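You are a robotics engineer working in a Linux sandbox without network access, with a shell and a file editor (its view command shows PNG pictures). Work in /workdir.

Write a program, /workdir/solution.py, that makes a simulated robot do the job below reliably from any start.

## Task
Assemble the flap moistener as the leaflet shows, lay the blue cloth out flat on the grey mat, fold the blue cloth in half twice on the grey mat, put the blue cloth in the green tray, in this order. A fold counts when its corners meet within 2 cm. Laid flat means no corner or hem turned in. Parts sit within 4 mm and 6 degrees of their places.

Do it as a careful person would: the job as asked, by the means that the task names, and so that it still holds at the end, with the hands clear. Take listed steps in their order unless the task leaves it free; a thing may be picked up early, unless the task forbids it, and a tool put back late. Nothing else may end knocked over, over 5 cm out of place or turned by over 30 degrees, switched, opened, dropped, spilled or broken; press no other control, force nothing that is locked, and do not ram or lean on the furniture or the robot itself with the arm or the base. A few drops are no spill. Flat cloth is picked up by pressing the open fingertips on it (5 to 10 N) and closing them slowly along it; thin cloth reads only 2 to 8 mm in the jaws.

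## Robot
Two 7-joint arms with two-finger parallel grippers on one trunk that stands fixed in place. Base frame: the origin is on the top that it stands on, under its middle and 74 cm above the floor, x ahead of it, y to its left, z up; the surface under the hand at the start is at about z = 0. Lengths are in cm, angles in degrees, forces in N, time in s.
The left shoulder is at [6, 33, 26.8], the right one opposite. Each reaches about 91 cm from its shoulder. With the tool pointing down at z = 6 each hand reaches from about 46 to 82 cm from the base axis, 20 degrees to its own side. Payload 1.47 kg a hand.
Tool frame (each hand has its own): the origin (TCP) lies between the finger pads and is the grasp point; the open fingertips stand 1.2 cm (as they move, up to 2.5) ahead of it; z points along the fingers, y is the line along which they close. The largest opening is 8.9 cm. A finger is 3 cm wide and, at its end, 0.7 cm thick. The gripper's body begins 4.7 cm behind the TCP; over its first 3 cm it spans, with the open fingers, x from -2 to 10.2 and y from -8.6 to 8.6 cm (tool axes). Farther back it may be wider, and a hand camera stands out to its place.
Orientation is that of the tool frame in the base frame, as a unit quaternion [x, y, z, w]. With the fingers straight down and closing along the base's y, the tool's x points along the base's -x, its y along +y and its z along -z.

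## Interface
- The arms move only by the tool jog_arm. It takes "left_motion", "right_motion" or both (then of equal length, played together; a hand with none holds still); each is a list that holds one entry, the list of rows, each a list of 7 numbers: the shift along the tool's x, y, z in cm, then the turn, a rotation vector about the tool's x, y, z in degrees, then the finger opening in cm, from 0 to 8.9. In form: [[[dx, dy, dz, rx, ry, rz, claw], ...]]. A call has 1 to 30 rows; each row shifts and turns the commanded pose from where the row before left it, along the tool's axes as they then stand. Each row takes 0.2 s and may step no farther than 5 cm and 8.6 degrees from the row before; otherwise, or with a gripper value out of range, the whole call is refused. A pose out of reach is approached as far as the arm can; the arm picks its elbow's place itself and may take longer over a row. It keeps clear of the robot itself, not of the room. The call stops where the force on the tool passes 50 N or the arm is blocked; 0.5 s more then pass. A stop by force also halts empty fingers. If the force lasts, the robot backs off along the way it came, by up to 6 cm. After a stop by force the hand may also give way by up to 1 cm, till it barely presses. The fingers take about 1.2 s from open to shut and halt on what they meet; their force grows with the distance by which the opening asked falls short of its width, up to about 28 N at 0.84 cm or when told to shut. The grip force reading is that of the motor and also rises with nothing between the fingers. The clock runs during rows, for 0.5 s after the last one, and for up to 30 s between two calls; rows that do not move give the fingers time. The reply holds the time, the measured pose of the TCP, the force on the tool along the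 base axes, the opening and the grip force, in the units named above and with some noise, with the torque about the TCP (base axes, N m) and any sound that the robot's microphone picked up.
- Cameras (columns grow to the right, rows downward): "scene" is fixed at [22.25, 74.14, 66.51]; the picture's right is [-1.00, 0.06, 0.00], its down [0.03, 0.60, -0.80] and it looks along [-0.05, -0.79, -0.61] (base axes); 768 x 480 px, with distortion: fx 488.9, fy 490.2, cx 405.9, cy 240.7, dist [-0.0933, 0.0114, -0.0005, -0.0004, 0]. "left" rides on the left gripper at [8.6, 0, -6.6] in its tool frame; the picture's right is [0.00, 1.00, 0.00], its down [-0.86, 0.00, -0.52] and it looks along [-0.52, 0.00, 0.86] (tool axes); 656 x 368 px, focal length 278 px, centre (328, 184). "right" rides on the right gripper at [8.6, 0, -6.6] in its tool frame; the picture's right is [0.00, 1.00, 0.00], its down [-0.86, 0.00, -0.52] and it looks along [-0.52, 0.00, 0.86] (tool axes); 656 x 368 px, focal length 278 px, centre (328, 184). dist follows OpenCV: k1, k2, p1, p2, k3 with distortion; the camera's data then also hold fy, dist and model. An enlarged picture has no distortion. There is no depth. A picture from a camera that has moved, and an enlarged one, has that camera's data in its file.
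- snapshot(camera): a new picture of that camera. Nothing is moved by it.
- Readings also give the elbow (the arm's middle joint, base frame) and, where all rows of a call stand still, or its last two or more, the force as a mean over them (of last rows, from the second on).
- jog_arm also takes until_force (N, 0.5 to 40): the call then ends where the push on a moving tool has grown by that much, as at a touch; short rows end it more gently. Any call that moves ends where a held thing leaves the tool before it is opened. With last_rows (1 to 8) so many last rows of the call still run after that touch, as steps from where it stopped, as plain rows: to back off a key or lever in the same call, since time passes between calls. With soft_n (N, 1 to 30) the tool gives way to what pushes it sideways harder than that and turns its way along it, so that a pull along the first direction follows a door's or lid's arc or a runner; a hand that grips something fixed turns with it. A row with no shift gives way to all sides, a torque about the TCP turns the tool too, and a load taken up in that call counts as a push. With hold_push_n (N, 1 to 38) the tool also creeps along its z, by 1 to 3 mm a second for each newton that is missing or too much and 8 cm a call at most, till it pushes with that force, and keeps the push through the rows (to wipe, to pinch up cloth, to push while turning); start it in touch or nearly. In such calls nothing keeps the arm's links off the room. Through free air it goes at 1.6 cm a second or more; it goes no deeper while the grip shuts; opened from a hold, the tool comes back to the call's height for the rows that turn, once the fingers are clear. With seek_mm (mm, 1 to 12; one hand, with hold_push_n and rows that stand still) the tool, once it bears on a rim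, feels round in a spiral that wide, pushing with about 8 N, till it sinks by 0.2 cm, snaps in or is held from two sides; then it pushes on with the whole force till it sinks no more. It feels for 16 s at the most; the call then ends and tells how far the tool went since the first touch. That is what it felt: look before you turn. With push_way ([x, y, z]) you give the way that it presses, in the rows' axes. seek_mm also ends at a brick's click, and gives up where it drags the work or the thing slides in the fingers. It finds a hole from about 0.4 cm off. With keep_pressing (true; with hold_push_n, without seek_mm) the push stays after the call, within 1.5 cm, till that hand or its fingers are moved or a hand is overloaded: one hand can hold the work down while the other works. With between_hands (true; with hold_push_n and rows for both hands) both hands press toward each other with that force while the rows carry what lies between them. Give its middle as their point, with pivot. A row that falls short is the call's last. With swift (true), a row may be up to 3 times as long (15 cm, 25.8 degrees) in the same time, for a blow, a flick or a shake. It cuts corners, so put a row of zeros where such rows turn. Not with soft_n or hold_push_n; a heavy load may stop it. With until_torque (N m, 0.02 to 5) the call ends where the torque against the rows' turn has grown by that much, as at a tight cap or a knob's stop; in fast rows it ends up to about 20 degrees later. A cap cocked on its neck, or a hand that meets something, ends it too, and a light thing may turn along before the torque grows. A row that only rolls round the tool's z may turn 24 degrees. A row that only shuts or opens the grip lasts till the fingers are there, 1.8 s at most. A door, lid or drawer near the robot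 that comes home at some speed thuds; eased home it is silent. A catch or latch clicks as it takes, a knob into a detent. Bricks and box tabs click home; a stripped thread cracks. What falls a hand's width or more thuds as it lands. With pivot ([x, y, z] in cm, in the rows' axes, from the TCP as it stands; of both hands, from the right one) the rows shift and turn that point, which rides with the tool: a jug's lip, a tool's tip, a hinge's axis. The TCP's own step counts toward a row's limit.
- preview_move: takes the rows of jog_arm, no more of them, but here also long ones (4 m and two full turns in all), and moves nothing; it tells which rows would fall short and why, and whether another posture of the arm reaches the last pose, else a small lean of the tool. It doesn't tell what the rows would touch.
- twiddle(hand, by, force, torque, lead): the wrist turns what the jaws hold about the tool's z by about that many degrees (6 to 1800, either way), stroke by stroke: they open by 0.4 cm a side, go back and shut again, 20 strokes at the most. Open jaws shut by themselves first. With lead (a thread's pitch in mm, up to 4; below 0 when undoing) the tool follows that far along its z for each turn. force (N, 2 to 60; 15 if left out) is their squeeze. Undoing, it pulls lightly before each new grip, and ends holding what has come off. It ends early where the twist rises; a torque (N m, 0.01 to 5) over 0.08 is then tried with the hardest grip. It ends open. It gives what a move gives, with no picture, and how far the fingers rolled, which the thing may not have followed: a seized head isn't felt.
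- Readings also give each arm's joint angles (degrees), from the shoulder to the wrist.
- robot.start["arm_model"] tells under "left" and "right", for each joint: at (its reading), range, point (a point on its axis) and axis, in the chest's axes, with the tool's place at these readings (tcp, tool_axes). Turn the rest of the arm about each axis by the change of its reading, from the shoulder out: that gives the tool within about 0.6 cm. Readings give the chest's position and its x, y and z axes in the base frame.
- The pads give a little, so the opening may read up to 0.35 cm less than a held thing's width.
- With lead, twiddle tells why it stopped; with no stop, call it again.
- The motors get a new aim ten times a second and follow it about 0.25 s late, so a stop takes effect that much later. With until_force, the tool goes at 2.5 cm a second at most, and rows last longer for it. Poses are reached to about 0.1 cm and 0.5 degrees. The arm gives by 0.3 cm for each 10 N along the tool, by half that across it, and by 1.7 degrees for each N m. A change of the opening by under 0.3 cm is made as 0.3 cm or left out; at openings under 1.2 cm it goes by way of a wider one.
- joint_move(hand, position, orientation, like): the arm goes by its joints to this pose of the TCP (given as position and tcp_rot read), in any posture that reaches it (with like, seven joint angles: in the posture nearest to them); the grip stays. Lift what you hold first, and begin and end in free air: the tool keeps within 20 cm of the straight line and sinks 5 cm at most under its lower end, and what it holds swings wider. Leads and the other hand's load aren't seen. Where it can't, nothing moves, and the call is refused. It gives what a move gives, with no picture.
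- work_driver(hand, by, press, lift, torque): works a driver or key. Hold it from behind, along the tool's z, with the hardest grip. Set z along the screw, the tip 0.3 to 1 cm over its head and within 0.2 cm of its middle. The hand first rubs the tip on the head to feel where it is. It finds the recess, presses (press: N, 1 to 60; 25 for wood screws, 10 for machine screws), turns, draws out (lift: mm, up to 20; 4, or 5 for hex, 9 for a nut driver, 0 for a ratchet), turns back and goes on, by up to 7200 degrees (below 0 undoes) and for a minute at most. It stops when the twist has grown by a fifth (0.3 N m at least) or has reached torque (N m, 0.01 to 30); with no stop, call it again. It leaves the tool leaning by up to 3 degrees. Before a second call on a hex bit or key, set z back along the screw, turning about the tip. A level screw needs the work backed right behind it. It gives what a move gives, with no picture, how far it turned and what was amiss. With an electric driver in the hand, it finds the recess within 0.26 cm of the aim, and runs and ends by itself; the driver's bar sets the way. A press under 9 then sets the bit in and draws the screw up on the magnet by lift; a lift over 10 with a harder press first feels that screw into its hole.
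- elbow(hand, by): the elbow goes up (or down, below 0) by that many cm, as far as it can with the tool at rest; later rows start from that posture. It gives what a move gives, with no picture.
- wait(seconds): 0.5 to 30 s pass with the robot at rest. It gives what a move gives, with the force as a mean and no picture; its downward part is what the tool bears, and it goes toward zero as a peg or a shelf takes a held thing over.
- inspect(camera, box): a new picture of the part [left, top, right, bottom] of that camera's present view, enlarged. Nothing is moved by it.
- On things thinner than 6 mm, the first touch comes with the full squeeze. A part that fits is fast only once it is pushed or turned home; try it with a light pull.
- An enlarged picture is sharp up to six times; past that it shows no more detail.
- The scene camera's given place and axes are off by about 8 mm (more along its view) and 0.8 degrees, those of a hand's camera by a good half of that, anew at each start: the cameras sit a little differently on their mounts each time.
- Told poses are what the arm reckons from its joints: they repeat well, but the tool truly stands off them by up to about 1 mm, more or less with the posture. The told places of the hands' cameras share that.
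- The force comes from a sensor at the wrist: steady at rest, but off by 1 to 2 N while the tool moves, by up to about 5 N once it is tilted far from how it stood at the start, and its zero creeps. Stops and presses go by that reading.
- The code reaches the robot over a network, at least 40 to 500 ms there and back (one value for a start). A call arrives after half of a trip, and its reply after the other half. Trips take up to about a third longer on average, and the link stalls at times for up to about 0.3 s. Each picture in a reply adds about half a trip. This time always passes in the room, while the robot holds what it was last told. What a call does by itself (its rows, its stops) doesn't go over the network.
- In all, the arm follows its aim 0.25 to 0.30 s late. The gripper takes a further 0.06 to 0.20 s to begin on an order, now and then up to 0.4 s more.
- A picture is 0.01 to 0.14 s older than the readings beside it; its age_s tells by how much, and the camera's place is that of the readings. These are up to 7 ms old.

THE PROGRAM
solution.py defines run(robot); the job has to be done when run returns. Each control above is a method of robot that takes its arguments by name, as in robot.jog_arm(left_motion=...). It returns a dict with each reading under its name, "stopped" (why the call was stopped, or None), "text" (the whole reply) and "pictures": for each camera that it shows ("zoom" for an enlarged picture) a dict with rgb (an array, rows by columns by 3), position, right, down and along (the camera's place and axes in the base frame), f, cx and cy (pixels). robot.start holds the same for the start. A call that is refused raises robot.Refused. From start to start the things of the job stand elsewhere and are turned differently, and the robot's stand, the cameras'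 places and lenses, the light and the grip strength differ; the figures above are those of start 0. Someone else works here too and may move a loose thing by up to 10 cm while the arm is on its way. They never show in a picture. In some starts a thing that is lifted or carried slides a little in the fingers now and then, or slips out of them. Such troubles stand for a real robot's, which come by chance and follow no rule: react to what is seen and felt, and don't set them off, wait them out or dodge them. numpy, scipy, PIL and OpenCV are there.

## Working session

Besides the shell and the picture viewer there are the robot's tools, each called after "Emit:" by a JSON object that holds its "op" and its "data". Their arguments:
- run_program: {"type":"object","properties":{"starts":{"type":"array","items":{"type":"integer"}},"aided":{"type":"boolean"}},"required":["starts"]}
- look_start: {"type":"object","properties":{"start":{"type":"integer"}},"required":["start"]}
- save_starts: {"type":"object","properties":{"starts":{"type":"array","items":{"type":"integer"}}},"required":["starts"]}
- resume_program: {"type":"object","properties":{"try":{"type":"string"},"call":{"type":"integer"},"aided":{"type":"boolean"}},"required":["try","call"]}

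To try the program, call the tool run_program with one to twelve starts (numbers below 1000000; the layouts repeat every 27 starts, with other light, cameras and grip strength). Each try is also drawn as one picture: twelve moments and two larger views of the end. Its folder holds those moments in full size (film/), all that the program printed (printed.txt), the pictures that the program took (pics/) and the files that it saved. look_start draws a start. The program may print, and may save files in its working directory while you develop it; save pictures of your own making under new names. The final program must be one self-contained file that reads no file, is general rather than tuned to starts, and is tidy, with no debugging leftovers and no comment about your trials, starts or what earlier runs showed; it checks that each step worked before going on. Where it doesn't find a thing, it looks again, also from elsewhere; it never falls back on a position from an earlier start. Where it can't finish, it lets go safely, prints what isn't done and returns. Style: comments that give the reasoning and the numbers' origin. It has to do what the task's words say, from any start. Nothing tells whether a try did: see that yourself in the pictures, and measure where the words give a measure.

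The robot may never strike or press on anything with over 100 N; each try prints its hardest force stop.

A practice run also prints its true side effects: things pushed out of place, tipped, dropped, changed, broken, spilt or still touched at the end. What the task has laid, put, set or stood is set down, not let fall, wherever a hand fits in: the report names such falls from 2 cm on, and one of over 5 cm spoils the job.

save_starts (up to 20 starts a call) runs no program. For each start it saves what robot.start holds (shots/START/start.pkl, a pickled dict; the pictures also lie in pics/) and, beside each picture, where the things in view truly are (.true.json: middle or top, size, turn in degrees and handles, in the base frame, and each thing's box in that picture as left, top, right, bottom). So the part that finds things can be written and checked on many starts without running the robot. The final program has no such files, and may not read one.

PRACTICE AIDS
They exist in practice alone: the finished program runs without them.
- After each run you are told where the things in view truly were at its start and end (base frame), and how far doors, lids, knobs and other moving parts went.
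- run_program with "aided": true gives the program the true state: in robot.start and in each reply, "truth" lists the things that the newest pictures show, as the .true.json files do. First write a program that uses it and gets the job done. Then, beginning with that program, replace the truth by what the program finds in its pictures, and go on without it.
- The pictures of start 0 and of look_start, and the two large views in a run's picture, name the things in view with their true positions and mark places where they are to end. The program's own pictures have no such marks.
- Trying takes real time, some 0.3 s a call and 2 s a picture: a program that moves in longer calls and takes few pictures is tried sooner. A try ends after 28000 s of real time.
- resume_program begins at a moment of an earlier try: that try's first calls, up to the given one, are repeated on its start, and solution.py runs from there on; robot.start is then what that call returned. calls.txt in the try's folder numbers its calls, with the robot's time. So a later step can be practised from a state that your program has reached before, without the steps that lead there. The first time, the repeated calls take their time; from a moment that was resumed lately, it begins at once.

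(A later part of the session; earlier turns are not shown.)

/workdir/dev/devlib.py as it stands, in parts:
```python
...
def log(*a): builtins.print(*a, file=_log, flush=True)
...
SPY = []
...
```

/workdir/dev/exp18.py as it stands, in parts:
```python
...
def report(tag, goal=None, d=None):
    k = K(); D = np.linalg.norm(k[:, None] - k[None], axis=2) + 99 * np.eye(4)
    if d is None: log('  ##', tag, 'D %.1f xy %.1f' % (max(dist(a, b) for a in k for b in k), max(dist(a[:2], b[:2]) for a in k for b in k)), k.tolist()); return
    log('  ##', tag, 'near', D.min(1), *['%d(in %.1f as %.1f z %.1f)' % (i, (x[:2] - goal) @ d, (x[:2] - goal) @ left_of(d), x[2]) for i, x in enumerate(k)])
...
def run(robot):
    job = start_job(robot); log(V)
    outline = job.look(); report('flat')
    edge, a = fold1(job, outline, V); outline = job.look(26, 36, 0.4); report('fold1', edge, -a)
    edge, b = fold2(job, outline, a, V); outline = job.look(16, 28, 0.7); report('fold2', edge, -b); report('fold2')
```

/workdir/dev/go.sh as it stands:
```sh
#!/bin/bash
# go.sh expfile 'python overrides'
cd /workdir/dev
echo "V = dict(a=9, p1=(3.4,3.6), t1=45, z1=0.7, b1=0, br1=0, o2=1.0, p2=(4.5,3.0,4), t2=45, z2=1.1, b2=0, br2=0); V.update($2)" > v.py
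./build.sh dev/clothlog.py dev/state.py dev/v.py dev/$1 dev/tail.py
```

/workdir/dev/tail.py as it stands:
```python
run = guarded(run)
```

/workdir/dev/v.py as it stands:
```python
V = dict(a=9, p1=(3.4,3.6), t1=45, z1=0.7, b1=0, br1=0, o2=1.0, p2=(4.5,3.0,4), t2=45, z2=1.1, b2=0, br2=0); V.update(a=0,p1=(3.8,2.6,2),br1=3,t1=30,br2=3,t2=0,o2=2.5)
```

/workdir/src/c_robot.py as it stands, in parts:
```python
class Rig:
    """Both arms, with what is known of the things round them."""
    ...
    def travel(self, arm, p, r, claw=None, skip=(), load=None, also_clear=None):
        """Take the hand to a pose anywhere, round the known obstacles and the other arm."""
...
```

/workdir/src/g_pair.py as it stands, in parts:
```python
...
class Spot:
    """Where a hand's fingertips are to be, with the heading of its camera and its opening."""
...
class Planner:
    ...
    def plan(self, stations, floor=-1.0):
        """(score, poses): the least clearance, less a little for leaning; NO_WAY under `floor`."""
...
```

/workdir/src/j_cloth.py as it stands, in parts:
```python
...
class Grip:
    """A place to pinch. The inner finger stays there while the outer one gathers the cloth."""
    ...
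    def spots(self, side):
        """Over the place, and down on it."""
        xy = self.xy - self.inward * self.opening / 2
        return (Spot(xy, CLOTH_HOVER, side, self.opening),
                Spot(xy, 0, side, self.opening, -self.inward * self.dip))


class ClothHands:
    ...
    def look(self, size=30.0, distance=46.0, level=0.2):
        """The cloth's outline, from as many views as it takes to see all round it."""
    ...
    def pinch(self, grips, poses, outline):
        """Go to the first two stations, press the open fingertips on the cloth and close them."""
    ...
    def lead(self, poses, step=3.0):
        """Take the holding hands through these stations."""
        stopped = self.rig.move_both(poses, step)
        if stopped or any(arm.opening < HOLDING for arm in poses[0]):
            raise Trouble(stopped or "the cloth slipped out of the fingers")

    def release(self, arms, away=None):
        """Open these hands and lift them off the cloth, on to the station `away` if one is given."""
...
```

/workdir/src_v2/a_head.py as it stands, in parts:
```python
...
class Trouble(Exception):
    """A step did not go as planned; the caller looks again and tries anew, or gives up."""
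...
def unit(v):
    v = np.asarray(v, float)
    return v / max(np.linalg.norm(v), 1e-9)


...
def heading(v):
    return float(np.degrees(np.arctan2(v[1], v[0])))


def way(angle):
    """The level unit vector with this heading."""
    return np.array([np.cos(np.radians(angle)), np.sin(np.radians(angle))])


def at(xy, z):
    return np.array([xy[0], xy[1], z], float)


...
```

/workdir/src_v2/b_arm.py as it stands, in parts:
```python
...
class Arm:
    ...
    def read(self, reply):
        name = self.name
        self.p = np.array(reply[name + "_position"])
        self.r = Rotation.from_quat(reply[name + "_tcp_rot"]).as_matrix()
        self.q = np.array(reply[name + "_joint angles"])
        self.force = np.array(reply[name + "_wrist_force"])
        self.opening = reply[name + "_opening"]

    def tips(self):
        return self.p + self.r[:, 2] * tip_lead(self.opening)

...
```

```bash
cd /workdir/dev; for r in 029 030; do grep -v " look " ../runs/${r}_start13/log.txt | grep -v "## flat" | cut -c1-250; done; H=17 python3 outs.py 6 0.8 029_start13 030_start13
```

```text
{'a': 12.2, 'p1': (3.8, 2.4, 2), 't1': 30, 'z1': 0.7, 'b1': 0, 'br1': 3, 'o2': 2.5, 'p2': (4.5, 3.0, 4), 't2': 30, 'z2': 1.1, 'b2': 0, 'br2': 3}
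fold1 score 1.44 dir 87.5799633006355
14 pinched left +0.0 [43.37  3.86  0.11] o 0.23 f [-0.6 -2.3  6.7] 
15 pinched right +0.0 [18.75  4.5   0.16] o 0.32 f [ 2.  -2.7  9. ] 
Traceback (most recent call last):
  File "solution.py", line 2626, in run
    try: f(robot)
         ~^^^^^^^
  File "solution.py", line 2758, in run
    edge, a = fold1(job, outline, V); outline = job.look(26, 36, 0.4); report('fold1', edge, -a)
              ~~~~~^^^^^^^^^^^^^^^^^
  File "solution.py", line 2734, in fold1
    job.lead(poses[2:], 2.0); let_go(job, job.arms, {a: -p[1].inward for a, p in pairs.items()}, V['br1'], poses)
                              ~~~~~~^^^^^^^^^^^^^^^^^^^^^^^^^^^^^^^^^^^^^^^^^^^^^^^^^^^^^^^^^^^^^^^^^^^^^^^^^^^^^
  File "solution.py", line 2714, in let_go
    job.rig.move_both([{a: (a.aim_p + at(out[a], 0) * brush, a.aim_r, 2.1) for a in arms}], 1.0)
    ~~~~~~~~~~~~~~~~~^^^^^^^^^^^^^^^^^^^^^^^^^^^^^^^^^^^^^^^^^^^^^^^^^^^^^^^^^^^^^^^^^^^^^^^^^^^
  File "solution.py", line 415, in move_both
    return self.jog(paths, **options)
           ~~~~~~~~^^^^^^^^^^^^^^^^^^
  File "solution.py", line 386, in jog
    raise Trouble("an arm cannot reach its aim")
<run_path>.Trouble: an arm cannot reach its aim

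{'a': 0, 'p1': (3.8, 2.6, 2), 't1': 30, 'z1': 0.7, 'b1': 0, 'br1': 3, 'o2': 2.5, 'p2': (4.5, 3.0, 4), 't2': 0, 'z2': 1.1, 'b2': 0, 'br2': 3}
fold1 score -1.0216557293492532 dir -92.40975170262075
12 still_there True [20.    0.55 18.    1.  ] 
13 pinched left +0.0 [44.69 28.09  0.12] o 0.23 f [0.8 0.8 6. ] 
14 pinched right +0.0 [19.02 28.01  0.57] o 0.20 f [-1.1  1.1  6.3] 
17 release l [45.89  0.81  0.65] 43 2.12 r [15.55  1.05  0.61] -47 2.09
  ## fold1 near [1.61 2.25 2.25 1.61] 0(in -4.4 as 14.1 z 1.2) 1(in -0.8 as -12.4 z 1.6) 2(in -2.4 as -13.0 z 0.1) 3(in -4.1 as 15.6 z 0.7)
fold2 score 2.0 left -177.05498725608814
29 pinched left +0.0 [41.    3.54  0.16] o 0.32 f [ 1.7 -0.2  5.6] 
32 release l [13.7   2.4   0.73] -86 2.09
  ## fold2 near [1.17 1.31 2.33 1.17] 0(in -1.7 as -3.3 z 0.3) 1(in -3.9 as -2.1 z 0.2) 2(in -1.0 as -4.0 z 2.4) 3(in -2.8 as -2.9 z 0.3)
  ## fold2 D 4.1 xy 3.4 [[13.2, -1.1, 0.3], [11.0, 0.0, 0.2], [14.0, -1.7, 2.4], [12.1, -0.7, 0.3]]
```

View /workdir/view/a.png

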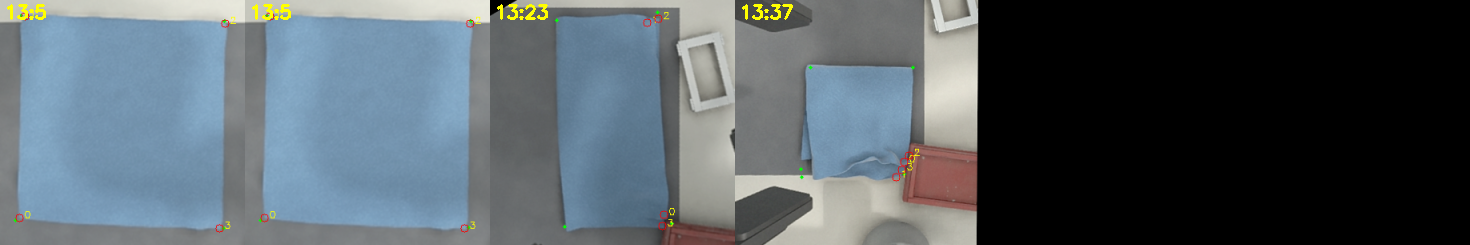

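```bash
cd /workdir/dev; cat >> exp18.py <<'E'
SC = {}
def peek(job, tag, arm=None):
    robot = job.rig.robot; arm = arm or job.arms[0]
    if not SC: SC.update(robot._r.snapshot(camera='scene')['pictures']['scene'])
    d = at(arm.tips(), max(arm.tips()[2] - 1, 1.5)) - SC['position']; u = SC['cx'] + SC['f'] * (d @ SC['right']) / (d @ SC['along']); v = SC['cy'] + SC['f'] * (d @ SC['down']) / (d @ SC['along'])
    r = robot.inspect(camera='scene', box=[int(u - 48), int(v - 30), int(u + 48), int(v + 30)]); im = r['pictures']['zoom']['rgb']
    im = cv2.resize((255 * (im[..., ::-1] / 255.) ** 0.6).astype(np.uint8), (384, 240), interpolation=cv2.INTER_AREA); cv2.putText(im, tag, (4, 18), 0, 0.6, (0, 255, 255), 2)
    PEEKS.append(im); n = 4; rows = [np.hstack((PEEKS + [im * 0] * n)[i:i + n]) for i in range(0, len(PEEKS), n)]; cv2.imwrite('peek.png', np.vstack(rows))
PEEKS = []
_jog = Rig.jog
JOB = []
def _pj(s, paths, **o):
    r = _jog(s, paths, **o); a = [x for x in paths if x.busy or x.tips()[2] < 5]
    if V.get('peek') and JOB and a and a[0].tips()[2] < 6 and 'until_force' not in o: peek(JOB[0], '%d %s z%.1f' % (SPY[0].n, a[0].name[0], a[0].tips()[2]), a[0])
    return r
Rig.jog = _pj
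_sj = start_job
def start_job(robot):
    JOB.append(_sj(robot)); return JOB[0]
E
./go.sh exp18.py 'a=12.2,p1=(3.8,2.4,2),br1=0,t1=30,br2=0,t2=0,o2=2.5,dir=0,peek=1'
```

```text
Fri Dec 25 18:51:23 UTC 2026
```

Emit:
{"op": "resume_program", "data": {"try": "027_start13", "call": 162, "aided": true}}

```text
start 13: the program ran to its end; ended at 418 s after 5 calls; force stops 0; side effects: none; picture: runs/031_start13/film.png
truly, at the start (base frame, cm): moistener foot middle [11.2, -6.9, 0.8], turned -97.0 degrees; blue well middle [21.1, -21.2, 2.6], turned -96.0 degrees; felt wick middle [6.6, -19.4, 0.9], turned 94.0 degrees; white roller middle [28.4, -27.7, 2.2], turned -5.0 degrees; steel collar middle [36.2, -7.3, 0.6], turned 14.0 degrees; blue cloth middle [25.8, 22.7, 2.3], its own corners [[21.4, 24.4, 0.4], [24.5, 12.3, 0.2], [22.0, 21.9, 4.5], [22.3, 32.1, 0.1]], 22% lying open; grey mat top [28.3, 19.0, 0.0], turned -90.0 degrees; green tray top [34.4, -45.7, 0.4], turned -90.0 degrees; green tray middle [34.4, -45.7, 1.1], turned -90.0 degrees; roller chock middle [28.6, -27.7, 0.6], turned -96.0 degrees; moistener leaflet middle [63.9, -14.8, 13.3], turned -88.0 degrees
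truly, at the end (base frame, cm): moistener foot middle [11.2, -6.9, 0.8], turned -97.0 degrees; blue well middle [21.1, -21.2, 2.6], turned -96.0 degrees; felt wick middle [6.6, -19.4, 0.9], turned 94.0 degrees; white roller middle [28.4, -27.7, 2.2], turned -5.0 degrees; steel collar middle [36.2, -7.3, 0.6], turned 14.0 degrees; blue cloth middle [31.5, 16.1, 0.1], its own corners [[18.2, 30.2, 0.3], [46.2, 29.5, 0.1], [45.1, 1.7, 0.1], [16.7, 2.5, 0.5]], 98% lying open; grey mat top [28.3, 19.0, 0.0], turned -90.0 degrees; green tray top [34.4, -45.7, 0.4], turned -90.0 degrees; yellow t-shirt middle [28.8, 54.4, 5.2], its own corners (two of the hem, then the upper outer ends) [[38.5, 57.5, 4.9], [38.2, 51.0, 5.5], [31.6, 48.8, 5.0], [31.0, 60.0, 5.0]], the middle of its top edge [38.7, 54.5, 4.7], 28% lying open; folded yellow t-shirt middle [30.6, 53.8, 3.0], turned -89.0 degrees; folded yellow t-shirt middle [30.1, 54.2, 1.0], turned -91.0 degrees
EXC Trouble('no plan 1')
```

```bash
cd /workdir/dev; cat > res.sh <<'E'
#!/bin/bash
# res.sh n : logs and montage of the newest n runs
cd /workdir/dev; R=$(ls ../runs | tail -$1)
for r in $R; do echo "== $r"; grep -v " look " ../runs/$r/log.txt | grep -v "## flat" | grep -v "^  File\|^    \|^Trace\|^$" | cut -c1-230; done; H=17 python3 outs.py ${2:-6} ${3:-0.8} $R
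E
chmod +x res.sh; ./res.sh 1; cp ../runs/$(ls ../runs | tail -1)/peek.png ../view/b.png
```

```text
== 031_start13
{'a': 12.2, 'p1': (3.8, 2.4, 2), 't1': 30, 'z1': 0.7, 'b1': 0, 'br1': 0, 'o2': 2.5, 'p2': (4.5, 3.0, 4), 't2': 0, 'z2': 1.1, 'b2': 0, 'br2': 0, 'dir': 0, 'peek': 1}
<run_path>.Trouble: no plan 1cp: cannot stat '../runs/031_start13/peek.png': No such file or directory
```

View /workdir/view/b.png

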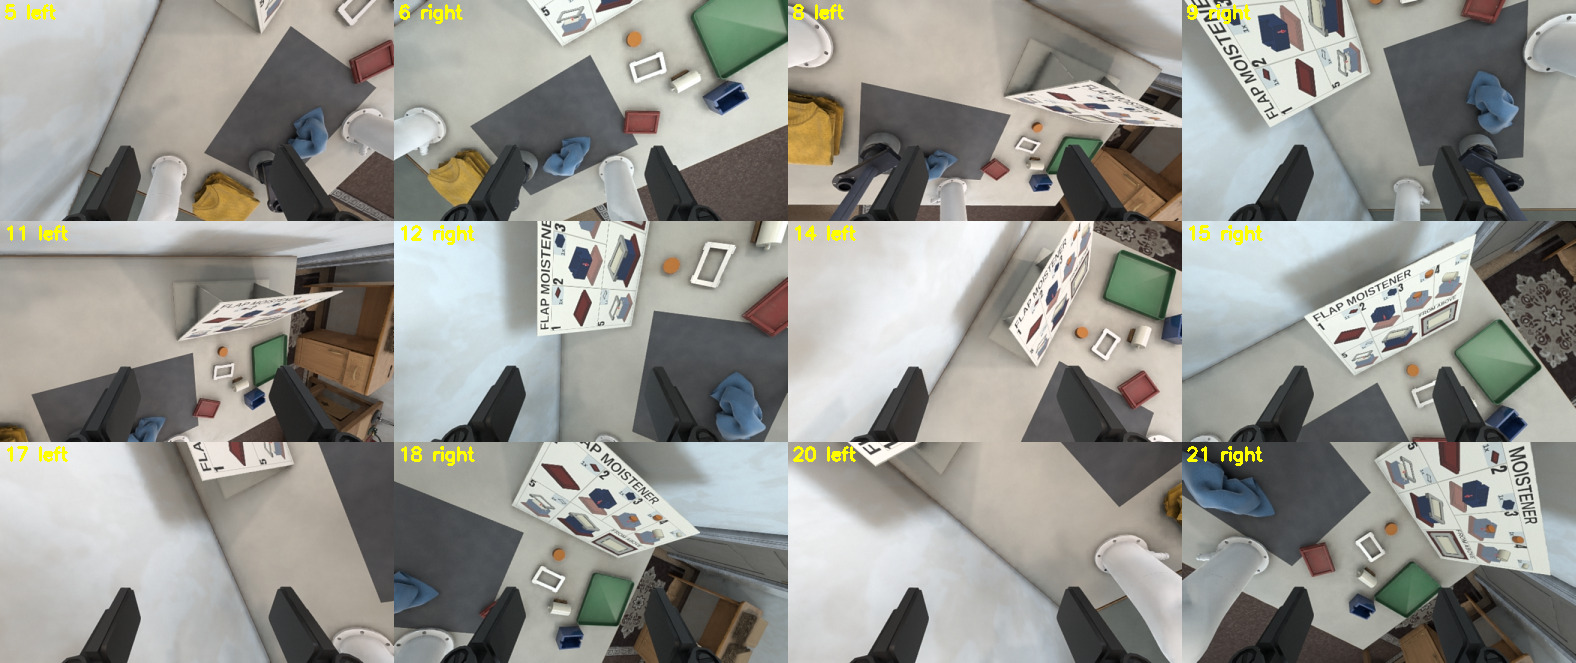

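```bash
cd /workdir/dev; rm ../view/b.png; sed -i "s/^    outline = job.look(); report('flat')/    outline = job.look()\n    if V.get('to'): job.slide(outline, np.r_[V['to'], 0]); outline = job.look()/" exp18.py; ./go.sh exp18.py 'a=12.2,p1=(3.8,2.4,2),br1=0,t1=30,br2=0,t2=0,o2=2.5,dir=0,peek=1,to=(39,14.5)'
```

```text
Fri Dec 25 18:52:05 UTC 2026
```

Emit:
{"op": "resume_program", "data": {"try": "027_start13", "call": 162, "aided": true}}

```text
start 13: the program ran to its end; ended at 555 s after 78 calls; force stops 0; side effects: none; picture: runs/032_start13/film.png
truly, at the start (base frame, cm): moistener foot middle [11.2, -6.9, 0.8], turned -97.0 degrees; blue well middle [21.1, -21.2, 2.6], turned -96.0 degrees; felt wick middle [6.6, -19.4, 0.9], turned 94.0 degrees; white roller middle [28.4, -27.7, 2.2], turned -5.0 degrees; steel collar middle [36.2, -7.3, 0.6], turned 14.0 degrees; blue cloth middle [25.8, 22.7, 2.3], its own corners [[21.4, 24.4, 0.4], [24.5, 12.3, 0.2], [22.0, 21.9, 4.5], [22.3, 32.1, 0.1]], 22% lying open; grey mat top [28.3, 19.0, 0.0], turned -90.0 degrees; green tray top [34.4, -45.7, 0.4], turned -90.0 degrees; green tray middle [34.4, -45.7, 1.1], turned -90.0 degrees; roller chock middle [28.6, -27.7, 0.6], turned -96.0 degrees; moistener leaflet middle [63.9, -14.8, 13.3], turned -88.0 degrees
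truly, at the end (base frame, cm): moistener foot middle [11.2, -6.9, 0.8], turned -97.0 degrees; blue well middle [21.1, -21.2, 2.6], turned -96.0 degrees; felt wick middle [6.6, -19.4, 0.9], turned 94.0 degrees; white roller middle [28.4, -27.7, 2.2], turned -5.0 degrees; steel collar middle [36.2, -7.3, 0.6], turned 14.0 degrees; blue cloth middle [46.9, 6.8, 0.6], its own corners [[53.2, 1.0, 2.1], [50.8, 1.9, 1.8], [53.7, 0.5, 0.1], [53.2, -0.5, 1.5]], 27% lying open; grey mat top [28.3, 19.0, 0.0], turned -90.0 degrees; moistener leaflet middle [63.9, -14.8, 13.3], turned -88.0 degrees; roller chock middle [28.6, -27.7, 0.6], turned -96.0 degrees; yellow t-shirt middle [28.8, 54.4, 5.2], its own corners (two of the hem, then the upper outer ends) [[38.5, 57.5, 4.9], [38.2, 51.0, 5.5], [31.6, 48.8, 5.0], [31.0, 60.0, 5.0]], the middle of its top edge [38.7, 54.5, 4.7], 28% lying open; folded yellow t-shirt middle [30.6, 53.8, 3.0], turned -89.0 degrees
```

```bash
cd /workdir/dev; ./res.sh 1; cp ../runs/$(ls ../runs | tail -1)/peek.png ../view/b.png
```

```text
== 032_start13
{'a': 12.2, 'p1': (3.8, 2.4, 2), 't1': 30, 'z1': 0.7, 'b1': 0, 'br1': 0, 'o2': 2.5, 'p2': (4.5, 3.0, 4), 't2': 0, 'z2': 1.1, 'b2': 0, 'br2': 0, 'dir': 0, 'peek': 1, 'to': (39, 14.5)}
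11 release r [49.08 12.59  0.17] 169 8.87
fold1 score 0.6194449045548296 dir 0.6682793701102006
32 pinched left +0.0 [27.21 27.5   0.59] o 0.23 f [-0.5  0.   4.2] 
34 pinched right +0.0 [27.11  2.97  0.38] o 0.29 f [-1.4  0.2  6. ] 
36 release l [51.13 26.82  0.84] -89 0.20 r [50.46  2.61  0.42] 91 0.29
  ## fold1 near [2.51 2.51 2.44 2.44] 0(in -2.0 as -11.9 z 0.5) 1(in -0.2 as -13.6 z 0.1) 2(in -0.3 as 12.9 z 0.4) 3(in -0.2 as 14.3 z 2.4)
fold2 score 1.72 left -93.37345407685358
59 pinched left +0.0 [50.69 25.27  0.21] o 0.32 f [0.9 0.  5.3] 
61 release l [49.05  2.1   1.03] -3 0.23
  ## fold2 near [1.62 2.58 1.79 1.62] 0(in 2.1 as -4.0 z 2.1) 1(in 2.9 as -1.6 z 1.8) 2(in 1.7 as -4.6 z 0.1) 3(in 0.6 as -4.1 z 1.5)
  ## fold2 D 3.6 xy 3.4 [[53.2, 1.0, 2.1], [50.8, 1.9, 1.8], [53.7, 0.5, 0.1], [53.2, -0.5, 1.5]]
```

View /workdir/view/b.png

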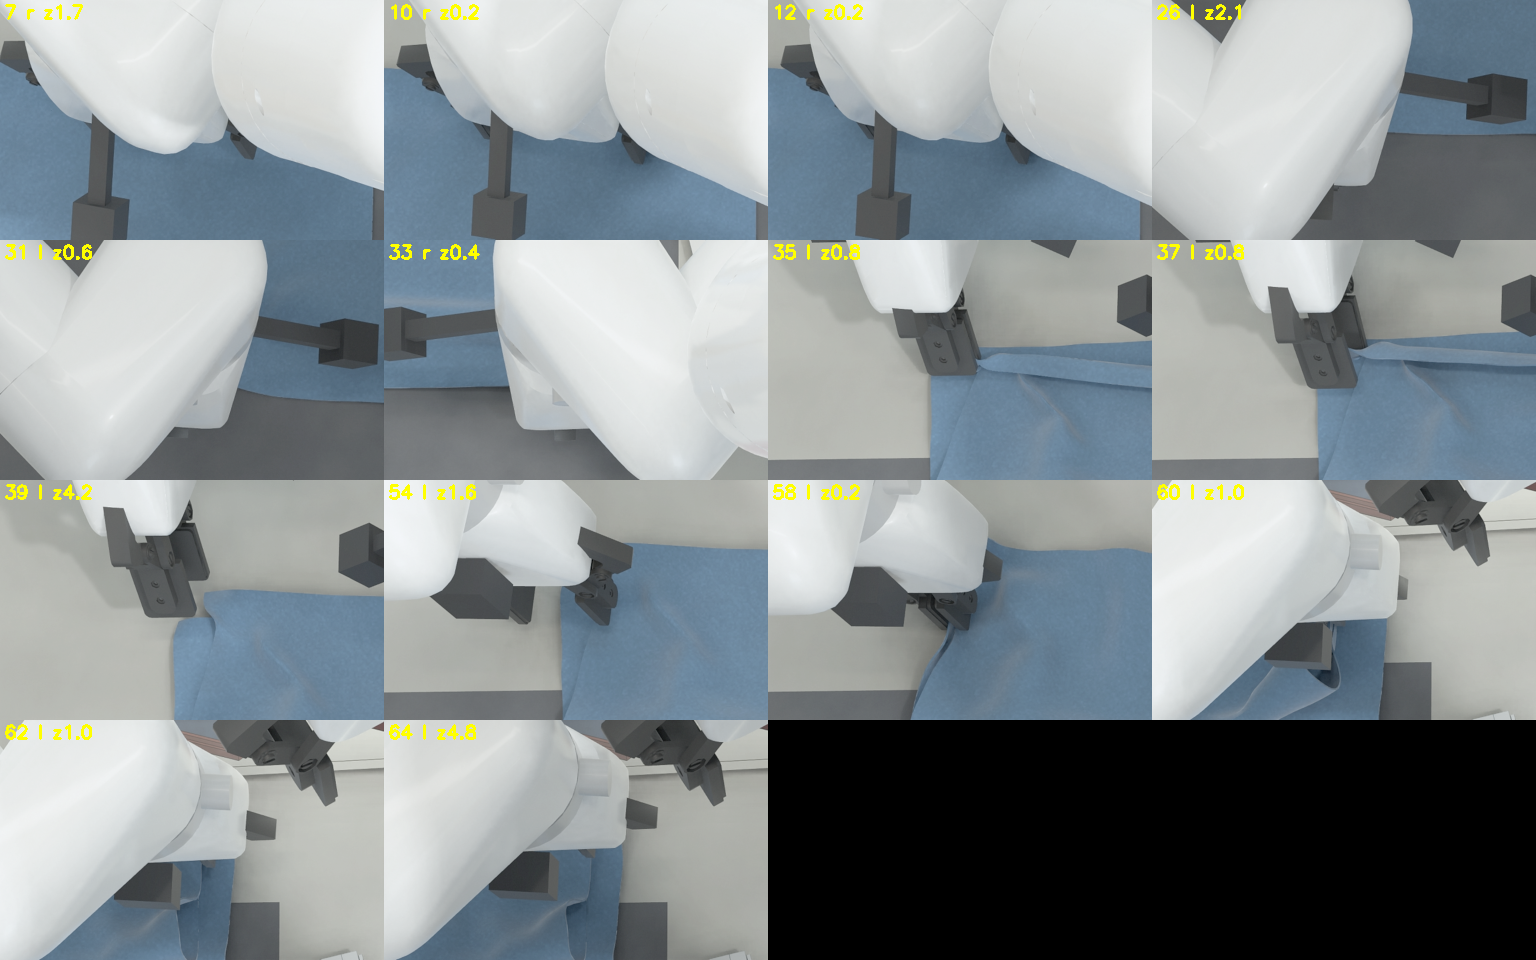

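```bash
cd /workdir/dev; python3 - <<'E'
s=open('exp18.py').read()
s=s.replace("report('fold2', edge, -b); report('fold2')\n","""report('fold2')
    if V.get('p3'):
        tray = job.rig.obstacles.pop('tray'); job.planner.known.clear()
        to_tray(job, outline, unit(a + b), tray, V); job.look(20, 30, 1.1); report('tray')
def to_tray(job, outline, out, tray, V):
    quad, best = outline.quad(), (-3, None); middle = quad.mean(axis=0)
    corner = max(quad, key=lambda c: c @ out); grip = Grip(corner, unit(middle - corner), V['p3']); hang = 20 - V['p3'][1]
    for arm, toward, side in itertools.product(job.arms, range(45, 360, 90), grip.sides):
        onward = way(heading(tray.axes[:, 0]) + toward); end = tray.centre[:2] + onward * (10 - V['p3'][1]); turned = side + heading(onward) - heading(-grip.inward)
        take = [*grip.spots(side), Spot(grip.xy + grip.inward * 1, 5, side), Spot(grip.xy + grip.inward * 9, hang + 4, side)]
        lay = [Spot(end - onward * back, z, turned, 0, onward * V['t3'] * t) for back, z, t in ((hang + 1, hang + 5, 0), (hang + 0.5, hang + 0.5, 0), (0.55 * hang, 0.7 * hang, 0.4), (2, 5, 0.9), (0, V['z3'], 1))]
        plans = [job.planner.plan([{arm: spot} for spot in spots], best[0]) for spots in (take, lay)]
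        if min(plans[0][0], plans[1][0]) > best[0]: best = (min(plans[0][0], plans[1][0]), plans[0][1], plans[1][1], arm)
    if best[1] is None: raise Trouble('no plan 3')
    _, take, lay, arm = best
    job.pinch({arm: grip}, take, outline); job.lead(take[2:], 2.0)
    load = np.array([(x, 0, z, 2.0) for x in (-6, 0, 6) for z in (hang / 2, hang + 1)])
    job.rig.travel(arm, *lay[0][arm], load=load); job.lead(lay[1:], 1.5); job.release([arm]); job.centre = tray.centre[:2]
""")
open('exp18.py','w').write(s)
E
./go.sh exp18.py 'a=0,p1=(3.8,2.6,2),t1=45,z1=1.8,b1=0,t2=45,z2=2.2,o2=2.5,dir=0,to=(38,14.5),p3=(5,3.2,5),t3=30,z3=2.5'
```

```text
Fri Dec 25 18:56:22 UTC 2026
```

Emit:
{"op": "resume_program", "data": {"try": "027_start13", "call": 162, "aided": true}}

```text
start 13: the program ran to its end; ended at 523 s after 53 calls; force stops 0; side effects: none; picture: runs/033_start13/film.png
truly, at the start (base frame, cm): moistener foot middle [11.2, -6.9, 0.8], turned -97.0 degrees; blue well middle [21.1, -21.2, 2.6], turned -96.0 degrees; felt wick middle [6.6, -19.4, 0.9], turned 94.0 degrees; white roller middle [28.4, -27.7, 2.2], turned -5.0 degrees; steel collar middle [36.2, -7.3, 0.6], turned 14.0 degrees; blue cloth middle [25.8, 22.7, 2.3], its own corners [[21.4, 24.4, 0.4], [24.5, 12.3, 0.2], [22.0, 21.9, 4.5], [22.3, 32.1, 0.1]], 22% lying open; grey mat top [28.3, 19.0, 0.0], turned -90.0 degrees; green tray top [34.4, -45.7, 0.4], turned -90.0 degrees; green tray middle [34.4, -45.7, 1.1], turned -90.0 degrees; roller chock middle [28.6, -27.7, 0.6], turned -96.0 degrees; moistener leaflet middle [63.9, -14.8, 13.3], turned -88.0 degrees
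truly, at the end (base frame, cm): moistener foot middle [11.2, -6.9, 0.8], turned -97.0 degrees; blue well middle [21.1, -21.2, 2.6], turned -96.0 degrees; felt wick middle [6.6, -19.4, 0.9], turned 94.0 degrees; white roller middle [28.4, -27.7, 2.2], turned -5.0 degrees; steel collar middle [36.2, -7.3, 0.6], turned 14.0 degrees; blue cloth middle [45.8, 7.2, 0.7], its own corners [[53.3, 1.1, 1.0], [51.3, 1.9, 1.1], [51.4, 0.1, 0.1], [51.5, 0.1, 0.3]], 27% lying open; grey mat top [28.3, 19.0, 0.0], turned -90.0 degrees; green tray top [34.4, -45.7, 0.4], turned -90.0 degrees; moistener leaflet middle [64.4, -14.9, 13.3], turned -89.0 degrees; yellow t-shirt middle [28.8, 54.4, 5.2], its own corners (two of the hem, then the upper outer ends) [[38.5, 57.5, 4.9], [38.2, 51.0, 5.5], [31.6, 48.8, 5.0], [31.0, 60.0, 5.0]], the middle of its top edge [38.7, 54.5, 4.7], 28% lying open; folded yellow t-shirt middle [30.6, 53.8, 3.0], turned -89.0 degrees; folded yellow t-shirt middle [30.1, 54.2, 1.0], turned -91.0 degrees; roller chock middle [28.6, -27.7, 0.6], turned -96.0 degrees
EXC Trouble('no plan 3')
```

```bash
cd /workdir/dev; ./go.sh exp18.py 'a=0,p1=(3.8,2.6,2),t1=0,z1=2.5,b1=0,t2=0,z2=2.8,o2=1.0,dir=-90,p3=(5,3.2,5),t3=0,z3=2.5'
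```

```text
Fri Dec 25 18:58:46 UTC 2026
```

Emit:
{"op": "resume_program", "data": {"try": "027_start13", "call": 162, "aided": true}}

```text
start 13: the program ran to its end; ended at 519 s after 45 calls; force stops 0; side effects: none; picture: runs/034_start13/film.png
truly, at the start (base frame, cm): moistener foot middle [11.2, -6.9, 0.8], turned -97.0 degrees; blue well middle [21.1, -21.2, 2.6], turned -96.0 degrees; felt wick middle [6.6, -19.4, 0.9], turned 94.0 degrees; white roller middle [28.4, -27.7, 2.2], turned -5.0 degrees; steel collar middle [36.2, -7.3, 0.6], turned 14.0 degrees; blue cloth middle [25.8, 22.7, 2.3], its own corners [[21.4, 24.4, 0.4], [24.5, 12.3, 0.2], [22.0, 21.9, 4.5], [22.3, 32.1, 0.1]], 22% lying open; grey mat top [28.3, 19.0, 0.0], turned -90.0 degrees; green tray top [34.4, -45.7, 0.4], turned -90.0 degrees; green tray middle [34.4, -45.7, 1.1], turned -90.0 degrees; roller chock middle [28.6, -27.7, 0.6], turned -96.0 degrees; moistener leaflet middle [63.9, -14.8, 13.3], turned -88.0 degrees
truly, at the end (base frame, cm): moistener foot middle [11.2, -6.9, 0.8], turned -97.0 degrees; blue well middle [21.1, -21.2, 2.6], turned -96.0 degrees; felt wick middle [6.6, -19.4, 0.9], turned 94.0 degrees; white roller middle [28.4, -27.7, 2.2], turned -5.0 degrees; steel collar middle [36.2, -7.3, 0.6], turned 14.0 degrees; blue cloth middle [34.4, -49.5, 1.9], its own corners [[27.7, -42.9, 0.7], [28.6, -39.5, 1.3], [40.4, -55.0, 2.5], [28.3, -41.3, 0.8]], 27% lying open; grey mat top [28.3, 19.0, 0.0], turned -90.0 degrees; green tray top [34.4, -45.7, 0.4], turned -90.0 degrees; green tray middle [34.4, -45.7, 1.1], turned -90.0 degrees; roller chock middle [28.6, -27.7, 0.6], turned -96.0 degrees; yellow t-shirt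 middle [28.8, 54.4, 5.2], its own corners (two of the hem, then the upper outer ends) [[38.5, 57.5, 4.9], [38.2, 51.0, 5.5], [31.6, 48.8, 5.0], [31.0, 60.0, 5.0]], the middle of its top edge [38.7, 54.5, 4.7], 28% lying open; folded yellow t-shirt middle [30.6, 53.8, 3.0], turned -89.0 degrees; folded yellow t-shirt middle [30.1, 54.2, 1.0], turned -91.0 degrees
```

```bash
cd /workdir/dev; ./res.sh 2 5 0.9
```

```text
== 033_start13
{'a': 0, 'p1': (3.8, 2.6, 2), 't1': 45, 'z1': 1.8, 'b1': 0, 'br1': 0, 'o2': 2.5, 'p2': (4.5, 3.0, 4), 't2': 45, 'z2': 2.2, 'b2': 0, 'br2': 0, 'dir': 0, 'to': (38, 14.5), 'p3': (5, 3.2, 5), 't3': 30, 'z3': 2.5}
9 release r [49.9  11.9   0.17] 168 8.87
fold1 score 0.7248685111138289 dir -90.98293477899698
20 pinched left +0.0 [50.74 26.81  0.11] o 0.20 f [0.7 0.7 6.9] 
21 pinched right +0.0 [25.91 27.08  0.16] o 0.16 f [-0.9  0.7  6.4] 
22 release l [49.89  2.31  2.28] 44 0.16 r [25.06  1.62  2.14] -45 0.13
  ## fold1 near [0.71 2.23 2.23 0.71] 0(in 0.5 as 13.4 z 0.5) 1(in 1.6 as -13.8 z 1.4) 2(in -0.2 as -14.0 z 0.1) 3(in 0.4 as 14.1 z 0.5)
fold2 score 0.07422964463981319 right -1.0603666921687778
39 pinched right +0.0 [26.81  5.14  0.19] o 0.40 f [-1.6 -0.7  7.3] 
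40 release r [49.7   4.65  2.03] -91 0.23
  ## fold2 D 2.3 xy 2.2 [[53.3, 1.1, 1.0], [51.3, 1.9, 1.1], [51.4, 0.1, 0.1], [51.5, 0.1, 0.3]]
<run_path>.Trouble: no plan 3
== 034_start13
{'a': 0, 'p1': (3.8, 2.6, 2), 't1': 0, 'z1': 2.5, 'b1': 0, 'br1': 0, 'o2': 1.0, 'p2': (4.5, 3.0, 4), 't2': 0, 'z2': 2.8, 'b2': 0, 'br2': 0, 'dir': -90, 'p3': (5, 3.2, 5), 't3': 0, 'z3': 2.5}
fold1 score -1.0252573782617553 dir -92.34857638693926
12 still_there True [21.    0.62 19.    1.  ] 
13 pinched left +0.0 [44.74 28.11  0.15] o 0.29 f [1.1 0.3 5.2] 
14 pinched right +0.0 [19.05 27.99  0.55] o 0.20 f [-0.8  1.1  6.2] 
15 release l [43.21  3.6   2.18] 43 0.20 r [18.37  3.72  2.31] -46 0.20
  ## fold1 near [1.67 1.99 1.99 1.67] 0(in -0.3 as 12.6 z 1.3) 1(in 1.1 as -14.0 z 1.6) 2(in -0.2 as -14.2 z 0.1) 3(in 0.6 as 13.9 z 0.7)
fold2 score 2.0 left 179.09031140540748
27 pinched left +0.0 [43.11  7.48  0.17] o 0.36 f [ 1.7 -0.4  5.7] 
28 release l [20.01  8.03  2.53] -90 0.36
  ## fold2 D 10.7 xy 10.7 [[18.2, 1.9, 0.6], [16.0, 2.8, 0.1], [26.1, 6.3, 0.8], [17.1, 2.9, 0.4]]
38 pinched right +0.0 [17.7   4.27  0.3 ] o 0.29 f [-0.6 -1.8  5.8] 
41 release r [ 29.54 -41.87   2.42] 45 0.29
  ## tray D 19.5 xy 19.5 [[27.7, -42.9, 0.7], [28.6, -39.5, 1.3], [40.4, -55.0, 2.5], [28.3, -41.3, 0.8]]
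```

View /workdir/view/a.png

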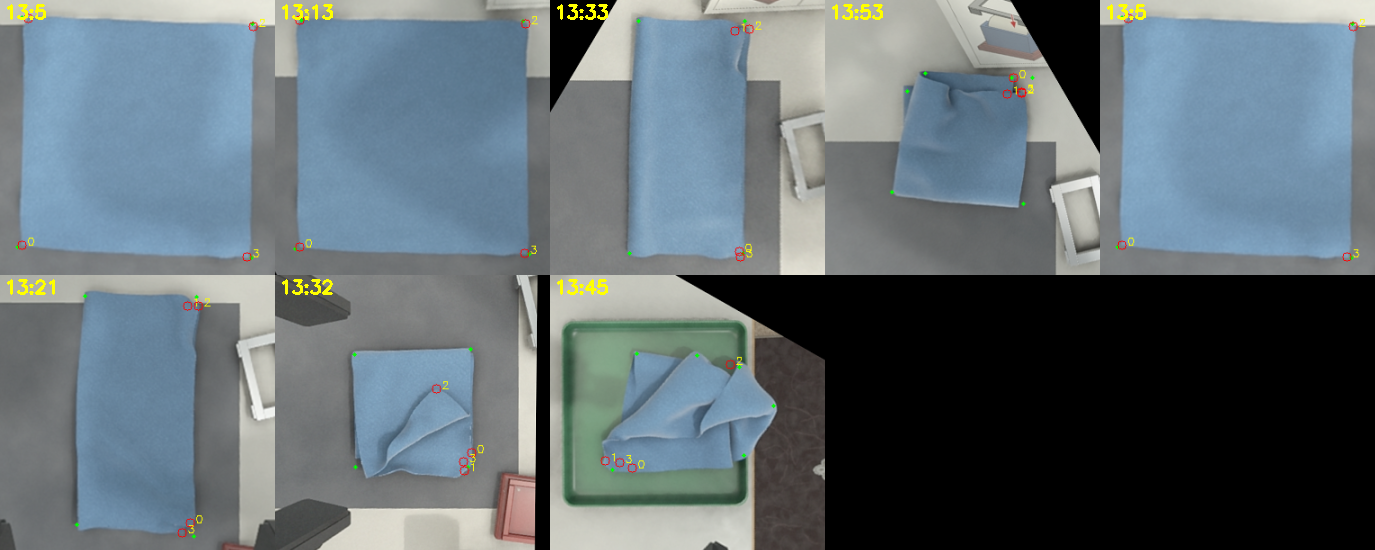

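```bash
cd /workdir/dev; ./go.sh exp18.py 'a=0,p1=(3.8,2.6,2),t1=0,z1=0.6,br1=3.5,t2=0,z2=0.8,br2=4,o2=3.5,dir=-90,p3=(5,3.2,5),t3=0,z3=1.5'
```

```text
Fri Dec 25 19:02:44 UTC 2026
```

Emit:
{"op": "resume_program", "data": {"try": "027_start13", "call": 162, "aided": true}}

```text
start 13: the program ran to its end; ended at 418 s after 5 calls; force stops 0; side effects: none; picture: runs/035_start13/film.png
truly, at the start (base frame, cm): moistener foot middle [11.2, -6.9, 0.8], turned -97.0 degrees; blue well middle [21.1, -21.2, 2.6], turned -96.0 degrees; felt wick middle [6.6, -19.4, 0.9], turned 94.0 degrees; white roller middle [28.4, -27.7, 2.2], turned -5.0 degrees; steel collar middle [36.2, -7.3, 0.6], turned 14.0 degrees; blue cloth middle [25.8, 22.7, 2.3], its own corners [[21.4, 24.4, 0.4], [24.5, 12.3, 0.2], [22.0, 21.9, 4.5], [22.3, 32.1, 0.1]], 22% lying open; grey mat top [28.3, 19.0, 0.0], turned -90.0 degrees; green tray top [34.4, -45.7, 0.4], turned -90.0 degrees; green tray middle [34.4, -45.7, 1.1], turned -90.0 degrees; roller chock middle [28.6, -27.7, 0.6], turned -96.0 degrees; moistener leaflet middle [63.9, -14.8, 13.3], turned -88.0 degrees
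truly, at the end (base frame, cm): moistener foot middle [11.2, -6.9, 0.8], turned -97.0 degrees; blue well middle [21.1, -21.2, 2.6], turned -96.0 degrees; felt wick middle [6.6, -19.4, 0.9], turned 94.0 degrees; white roller middle [28.4, -27.7, 2.2], turned -5.0 degrees; steel collar middle [36.2, -7.3, 0.6], turned 14.0 degrees; blue cloth middle [31.5, 16.1, 0.1], its own corners [[18.2, 30.2, 0.3], [46.2, 29.5, 0.1], [45.1, 1.7, 0.1], [16.7, 2.5, 0.5]], 98% lying open; grey mat top [28.3, 19.0, 0.0], turned -90.0 degrees; green tray top [34.4, -45.7, 0.4], turned -90.0 degrees; yellow t-shirt middle [28.8, 54.4, 5.2], its own corners (two of the hem, then the upper outer ends) [[38.5, 57.5, 4.9], [38.2, 51.0, 5.5], [31.6, 48.8, 5.0], [31.0, 60.0, 5.0]], the middle of its top edge [38.7, 54.5, 4.7], 28% lying open; folded yellow t-shirt middle [30.6, 53.8, 3.0], turned -89.0 degrees; folded yellow t-shirt middle [30.1, 54.2, 1.0], turned -91.0 degrees
EXC Trouble('no plan 1')
```

```bash
cd /workdir/dev; ./go.sh exp18.py 'a=12.4,p1=(3.8,2.4,2),t1=45,z1=1.8,br1=0,t2=45,z2=2.0,br2=0,o2=4.5,dir=-90,p3=(5,3.2,5),t3=40,z3=2.5'
```

```text
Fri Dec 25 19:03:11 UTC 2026
```

Emit:
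{"op": "resume_program", "data": {"try": "027_start13", "call": 162, "aided": true}}

```text
start 13: the program ran to its end; ended at 455 s after 20 calls; force stops 0; side effects: none; picture: runs/036_start13/film.png
truly, at the start (base frame, cm): moistener foot middle [11.2, -6.9, 0.8], turned -97.0 degrees; blue well middle [21.1, -21.2, 2.6], turned -96.0 degrees; felt wick middle [6.6, -19.4, 0.9], turned 94.0 degrees; white roller middle [28.4, -27.7, 2.2], turned -5.0 degrees; steel collar middle [36.2, -7.3, 0.6], turned 14.0 degrees; blue cloth middle [25.8, 22.7, 2.3], its own corners [[21.4, 24.4, 0.4], [24.5, 12.3, 0.2], [22.0, 21.9, 4.5], [22.3, 32.1, 0.1]], 22% lying open; grey mat top [28.3, 19.0, 0.0], turned -90.0 degrees; green tray top [34.4, -45.7, 0.4], turned -90.0 degrees; green tray middle [34.4, -45.7, 1.1], turned -90.0 degrees; roller chock middle [28.6, -27.7, 0.6], turned -96.0 degrees; moistener leaflet middle [63.9, -14.8, 13.3], turned -88.0 degrees
truly, at the end (base frame, cm): moistener foot middle [11.2, -6.9, 0.8], turned -97.0 degrees; blue well middle [21.1, -21.2, 2.6], turned -96.0 degrees; felt wick middle [6.6, -19.4, 0.9], turned 94.0 degrees; white roller middle [28.4, -27.7, 2.2], turned -5.0 degrees; steel collar middle [36.2, -7.3, 0.6], turned 14.0 degrees; blue cloth middle [32.0, 8.3, 0.3], its own corners [[18.3, 4.8, 1.8], [45.5, 7.9, 0.6], [45.7, 2.1, 0.1], [17.6, 2.6, 0.6]], 46% lying open; grey mat top [28.3, 19.0, 0.0], turned -90.0 degrees; moistener leaflet middle [63.9, -14.8, 13.3], turned -88.0 degrees
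EXC Trouble('the cloth is not to be seen')
```

```bash
cd /workdir/dev; ./res.sh 2 4 1.1
```

```text
== 035_start13
{'a': 0, 'p1': (3.8, 2.6, 2), 't1': 0, 'z1': 0.6, 'b1': 0, 'br1': 3.5, 'o2': 3.5, 'p2': (4.5, 3.0, 4), 't2': 0, 'z2': 0.8, 'b2': 0, 'br2': 4, 'dir': -90, 'p3': (5, 3.2, 5), 't3': 0, 'z3': 1.5}
<run_path>.Trouble: no plan 1
== 036_start13
{'a': 12.4, 'p1': (3.8, 2.4, 2), 't1': 45, 'z1': 1.8, 'b1': 0, 'br1': 0, 'o2': 4.5, 'p2': (4.5, 3.0, 4), 't2': 45, 'z2': 2.0, 'b2': 0, 'br2': 0, 'dir': -90, 'p3': (5, 3.2, 5), 't3': 40, 'z3': 2.5}
fold1 score 0.6666666666666667 dir -92.38389566864952
16 pinched left +0.0 [43.73 27.7   0.37] o 0.43 f [0.2 0.8 6.8] 
17 pinched right +0.0 [18.53 28.42  0.63] o 0.23 f [0.5 1.7 6. ] 
18 release l [43.26  4.06  1.85] -2 0.20 r [18.19  4.29  1.85] -2 0.23
<run_path>.Trouble: the cloth is not to be seen
```

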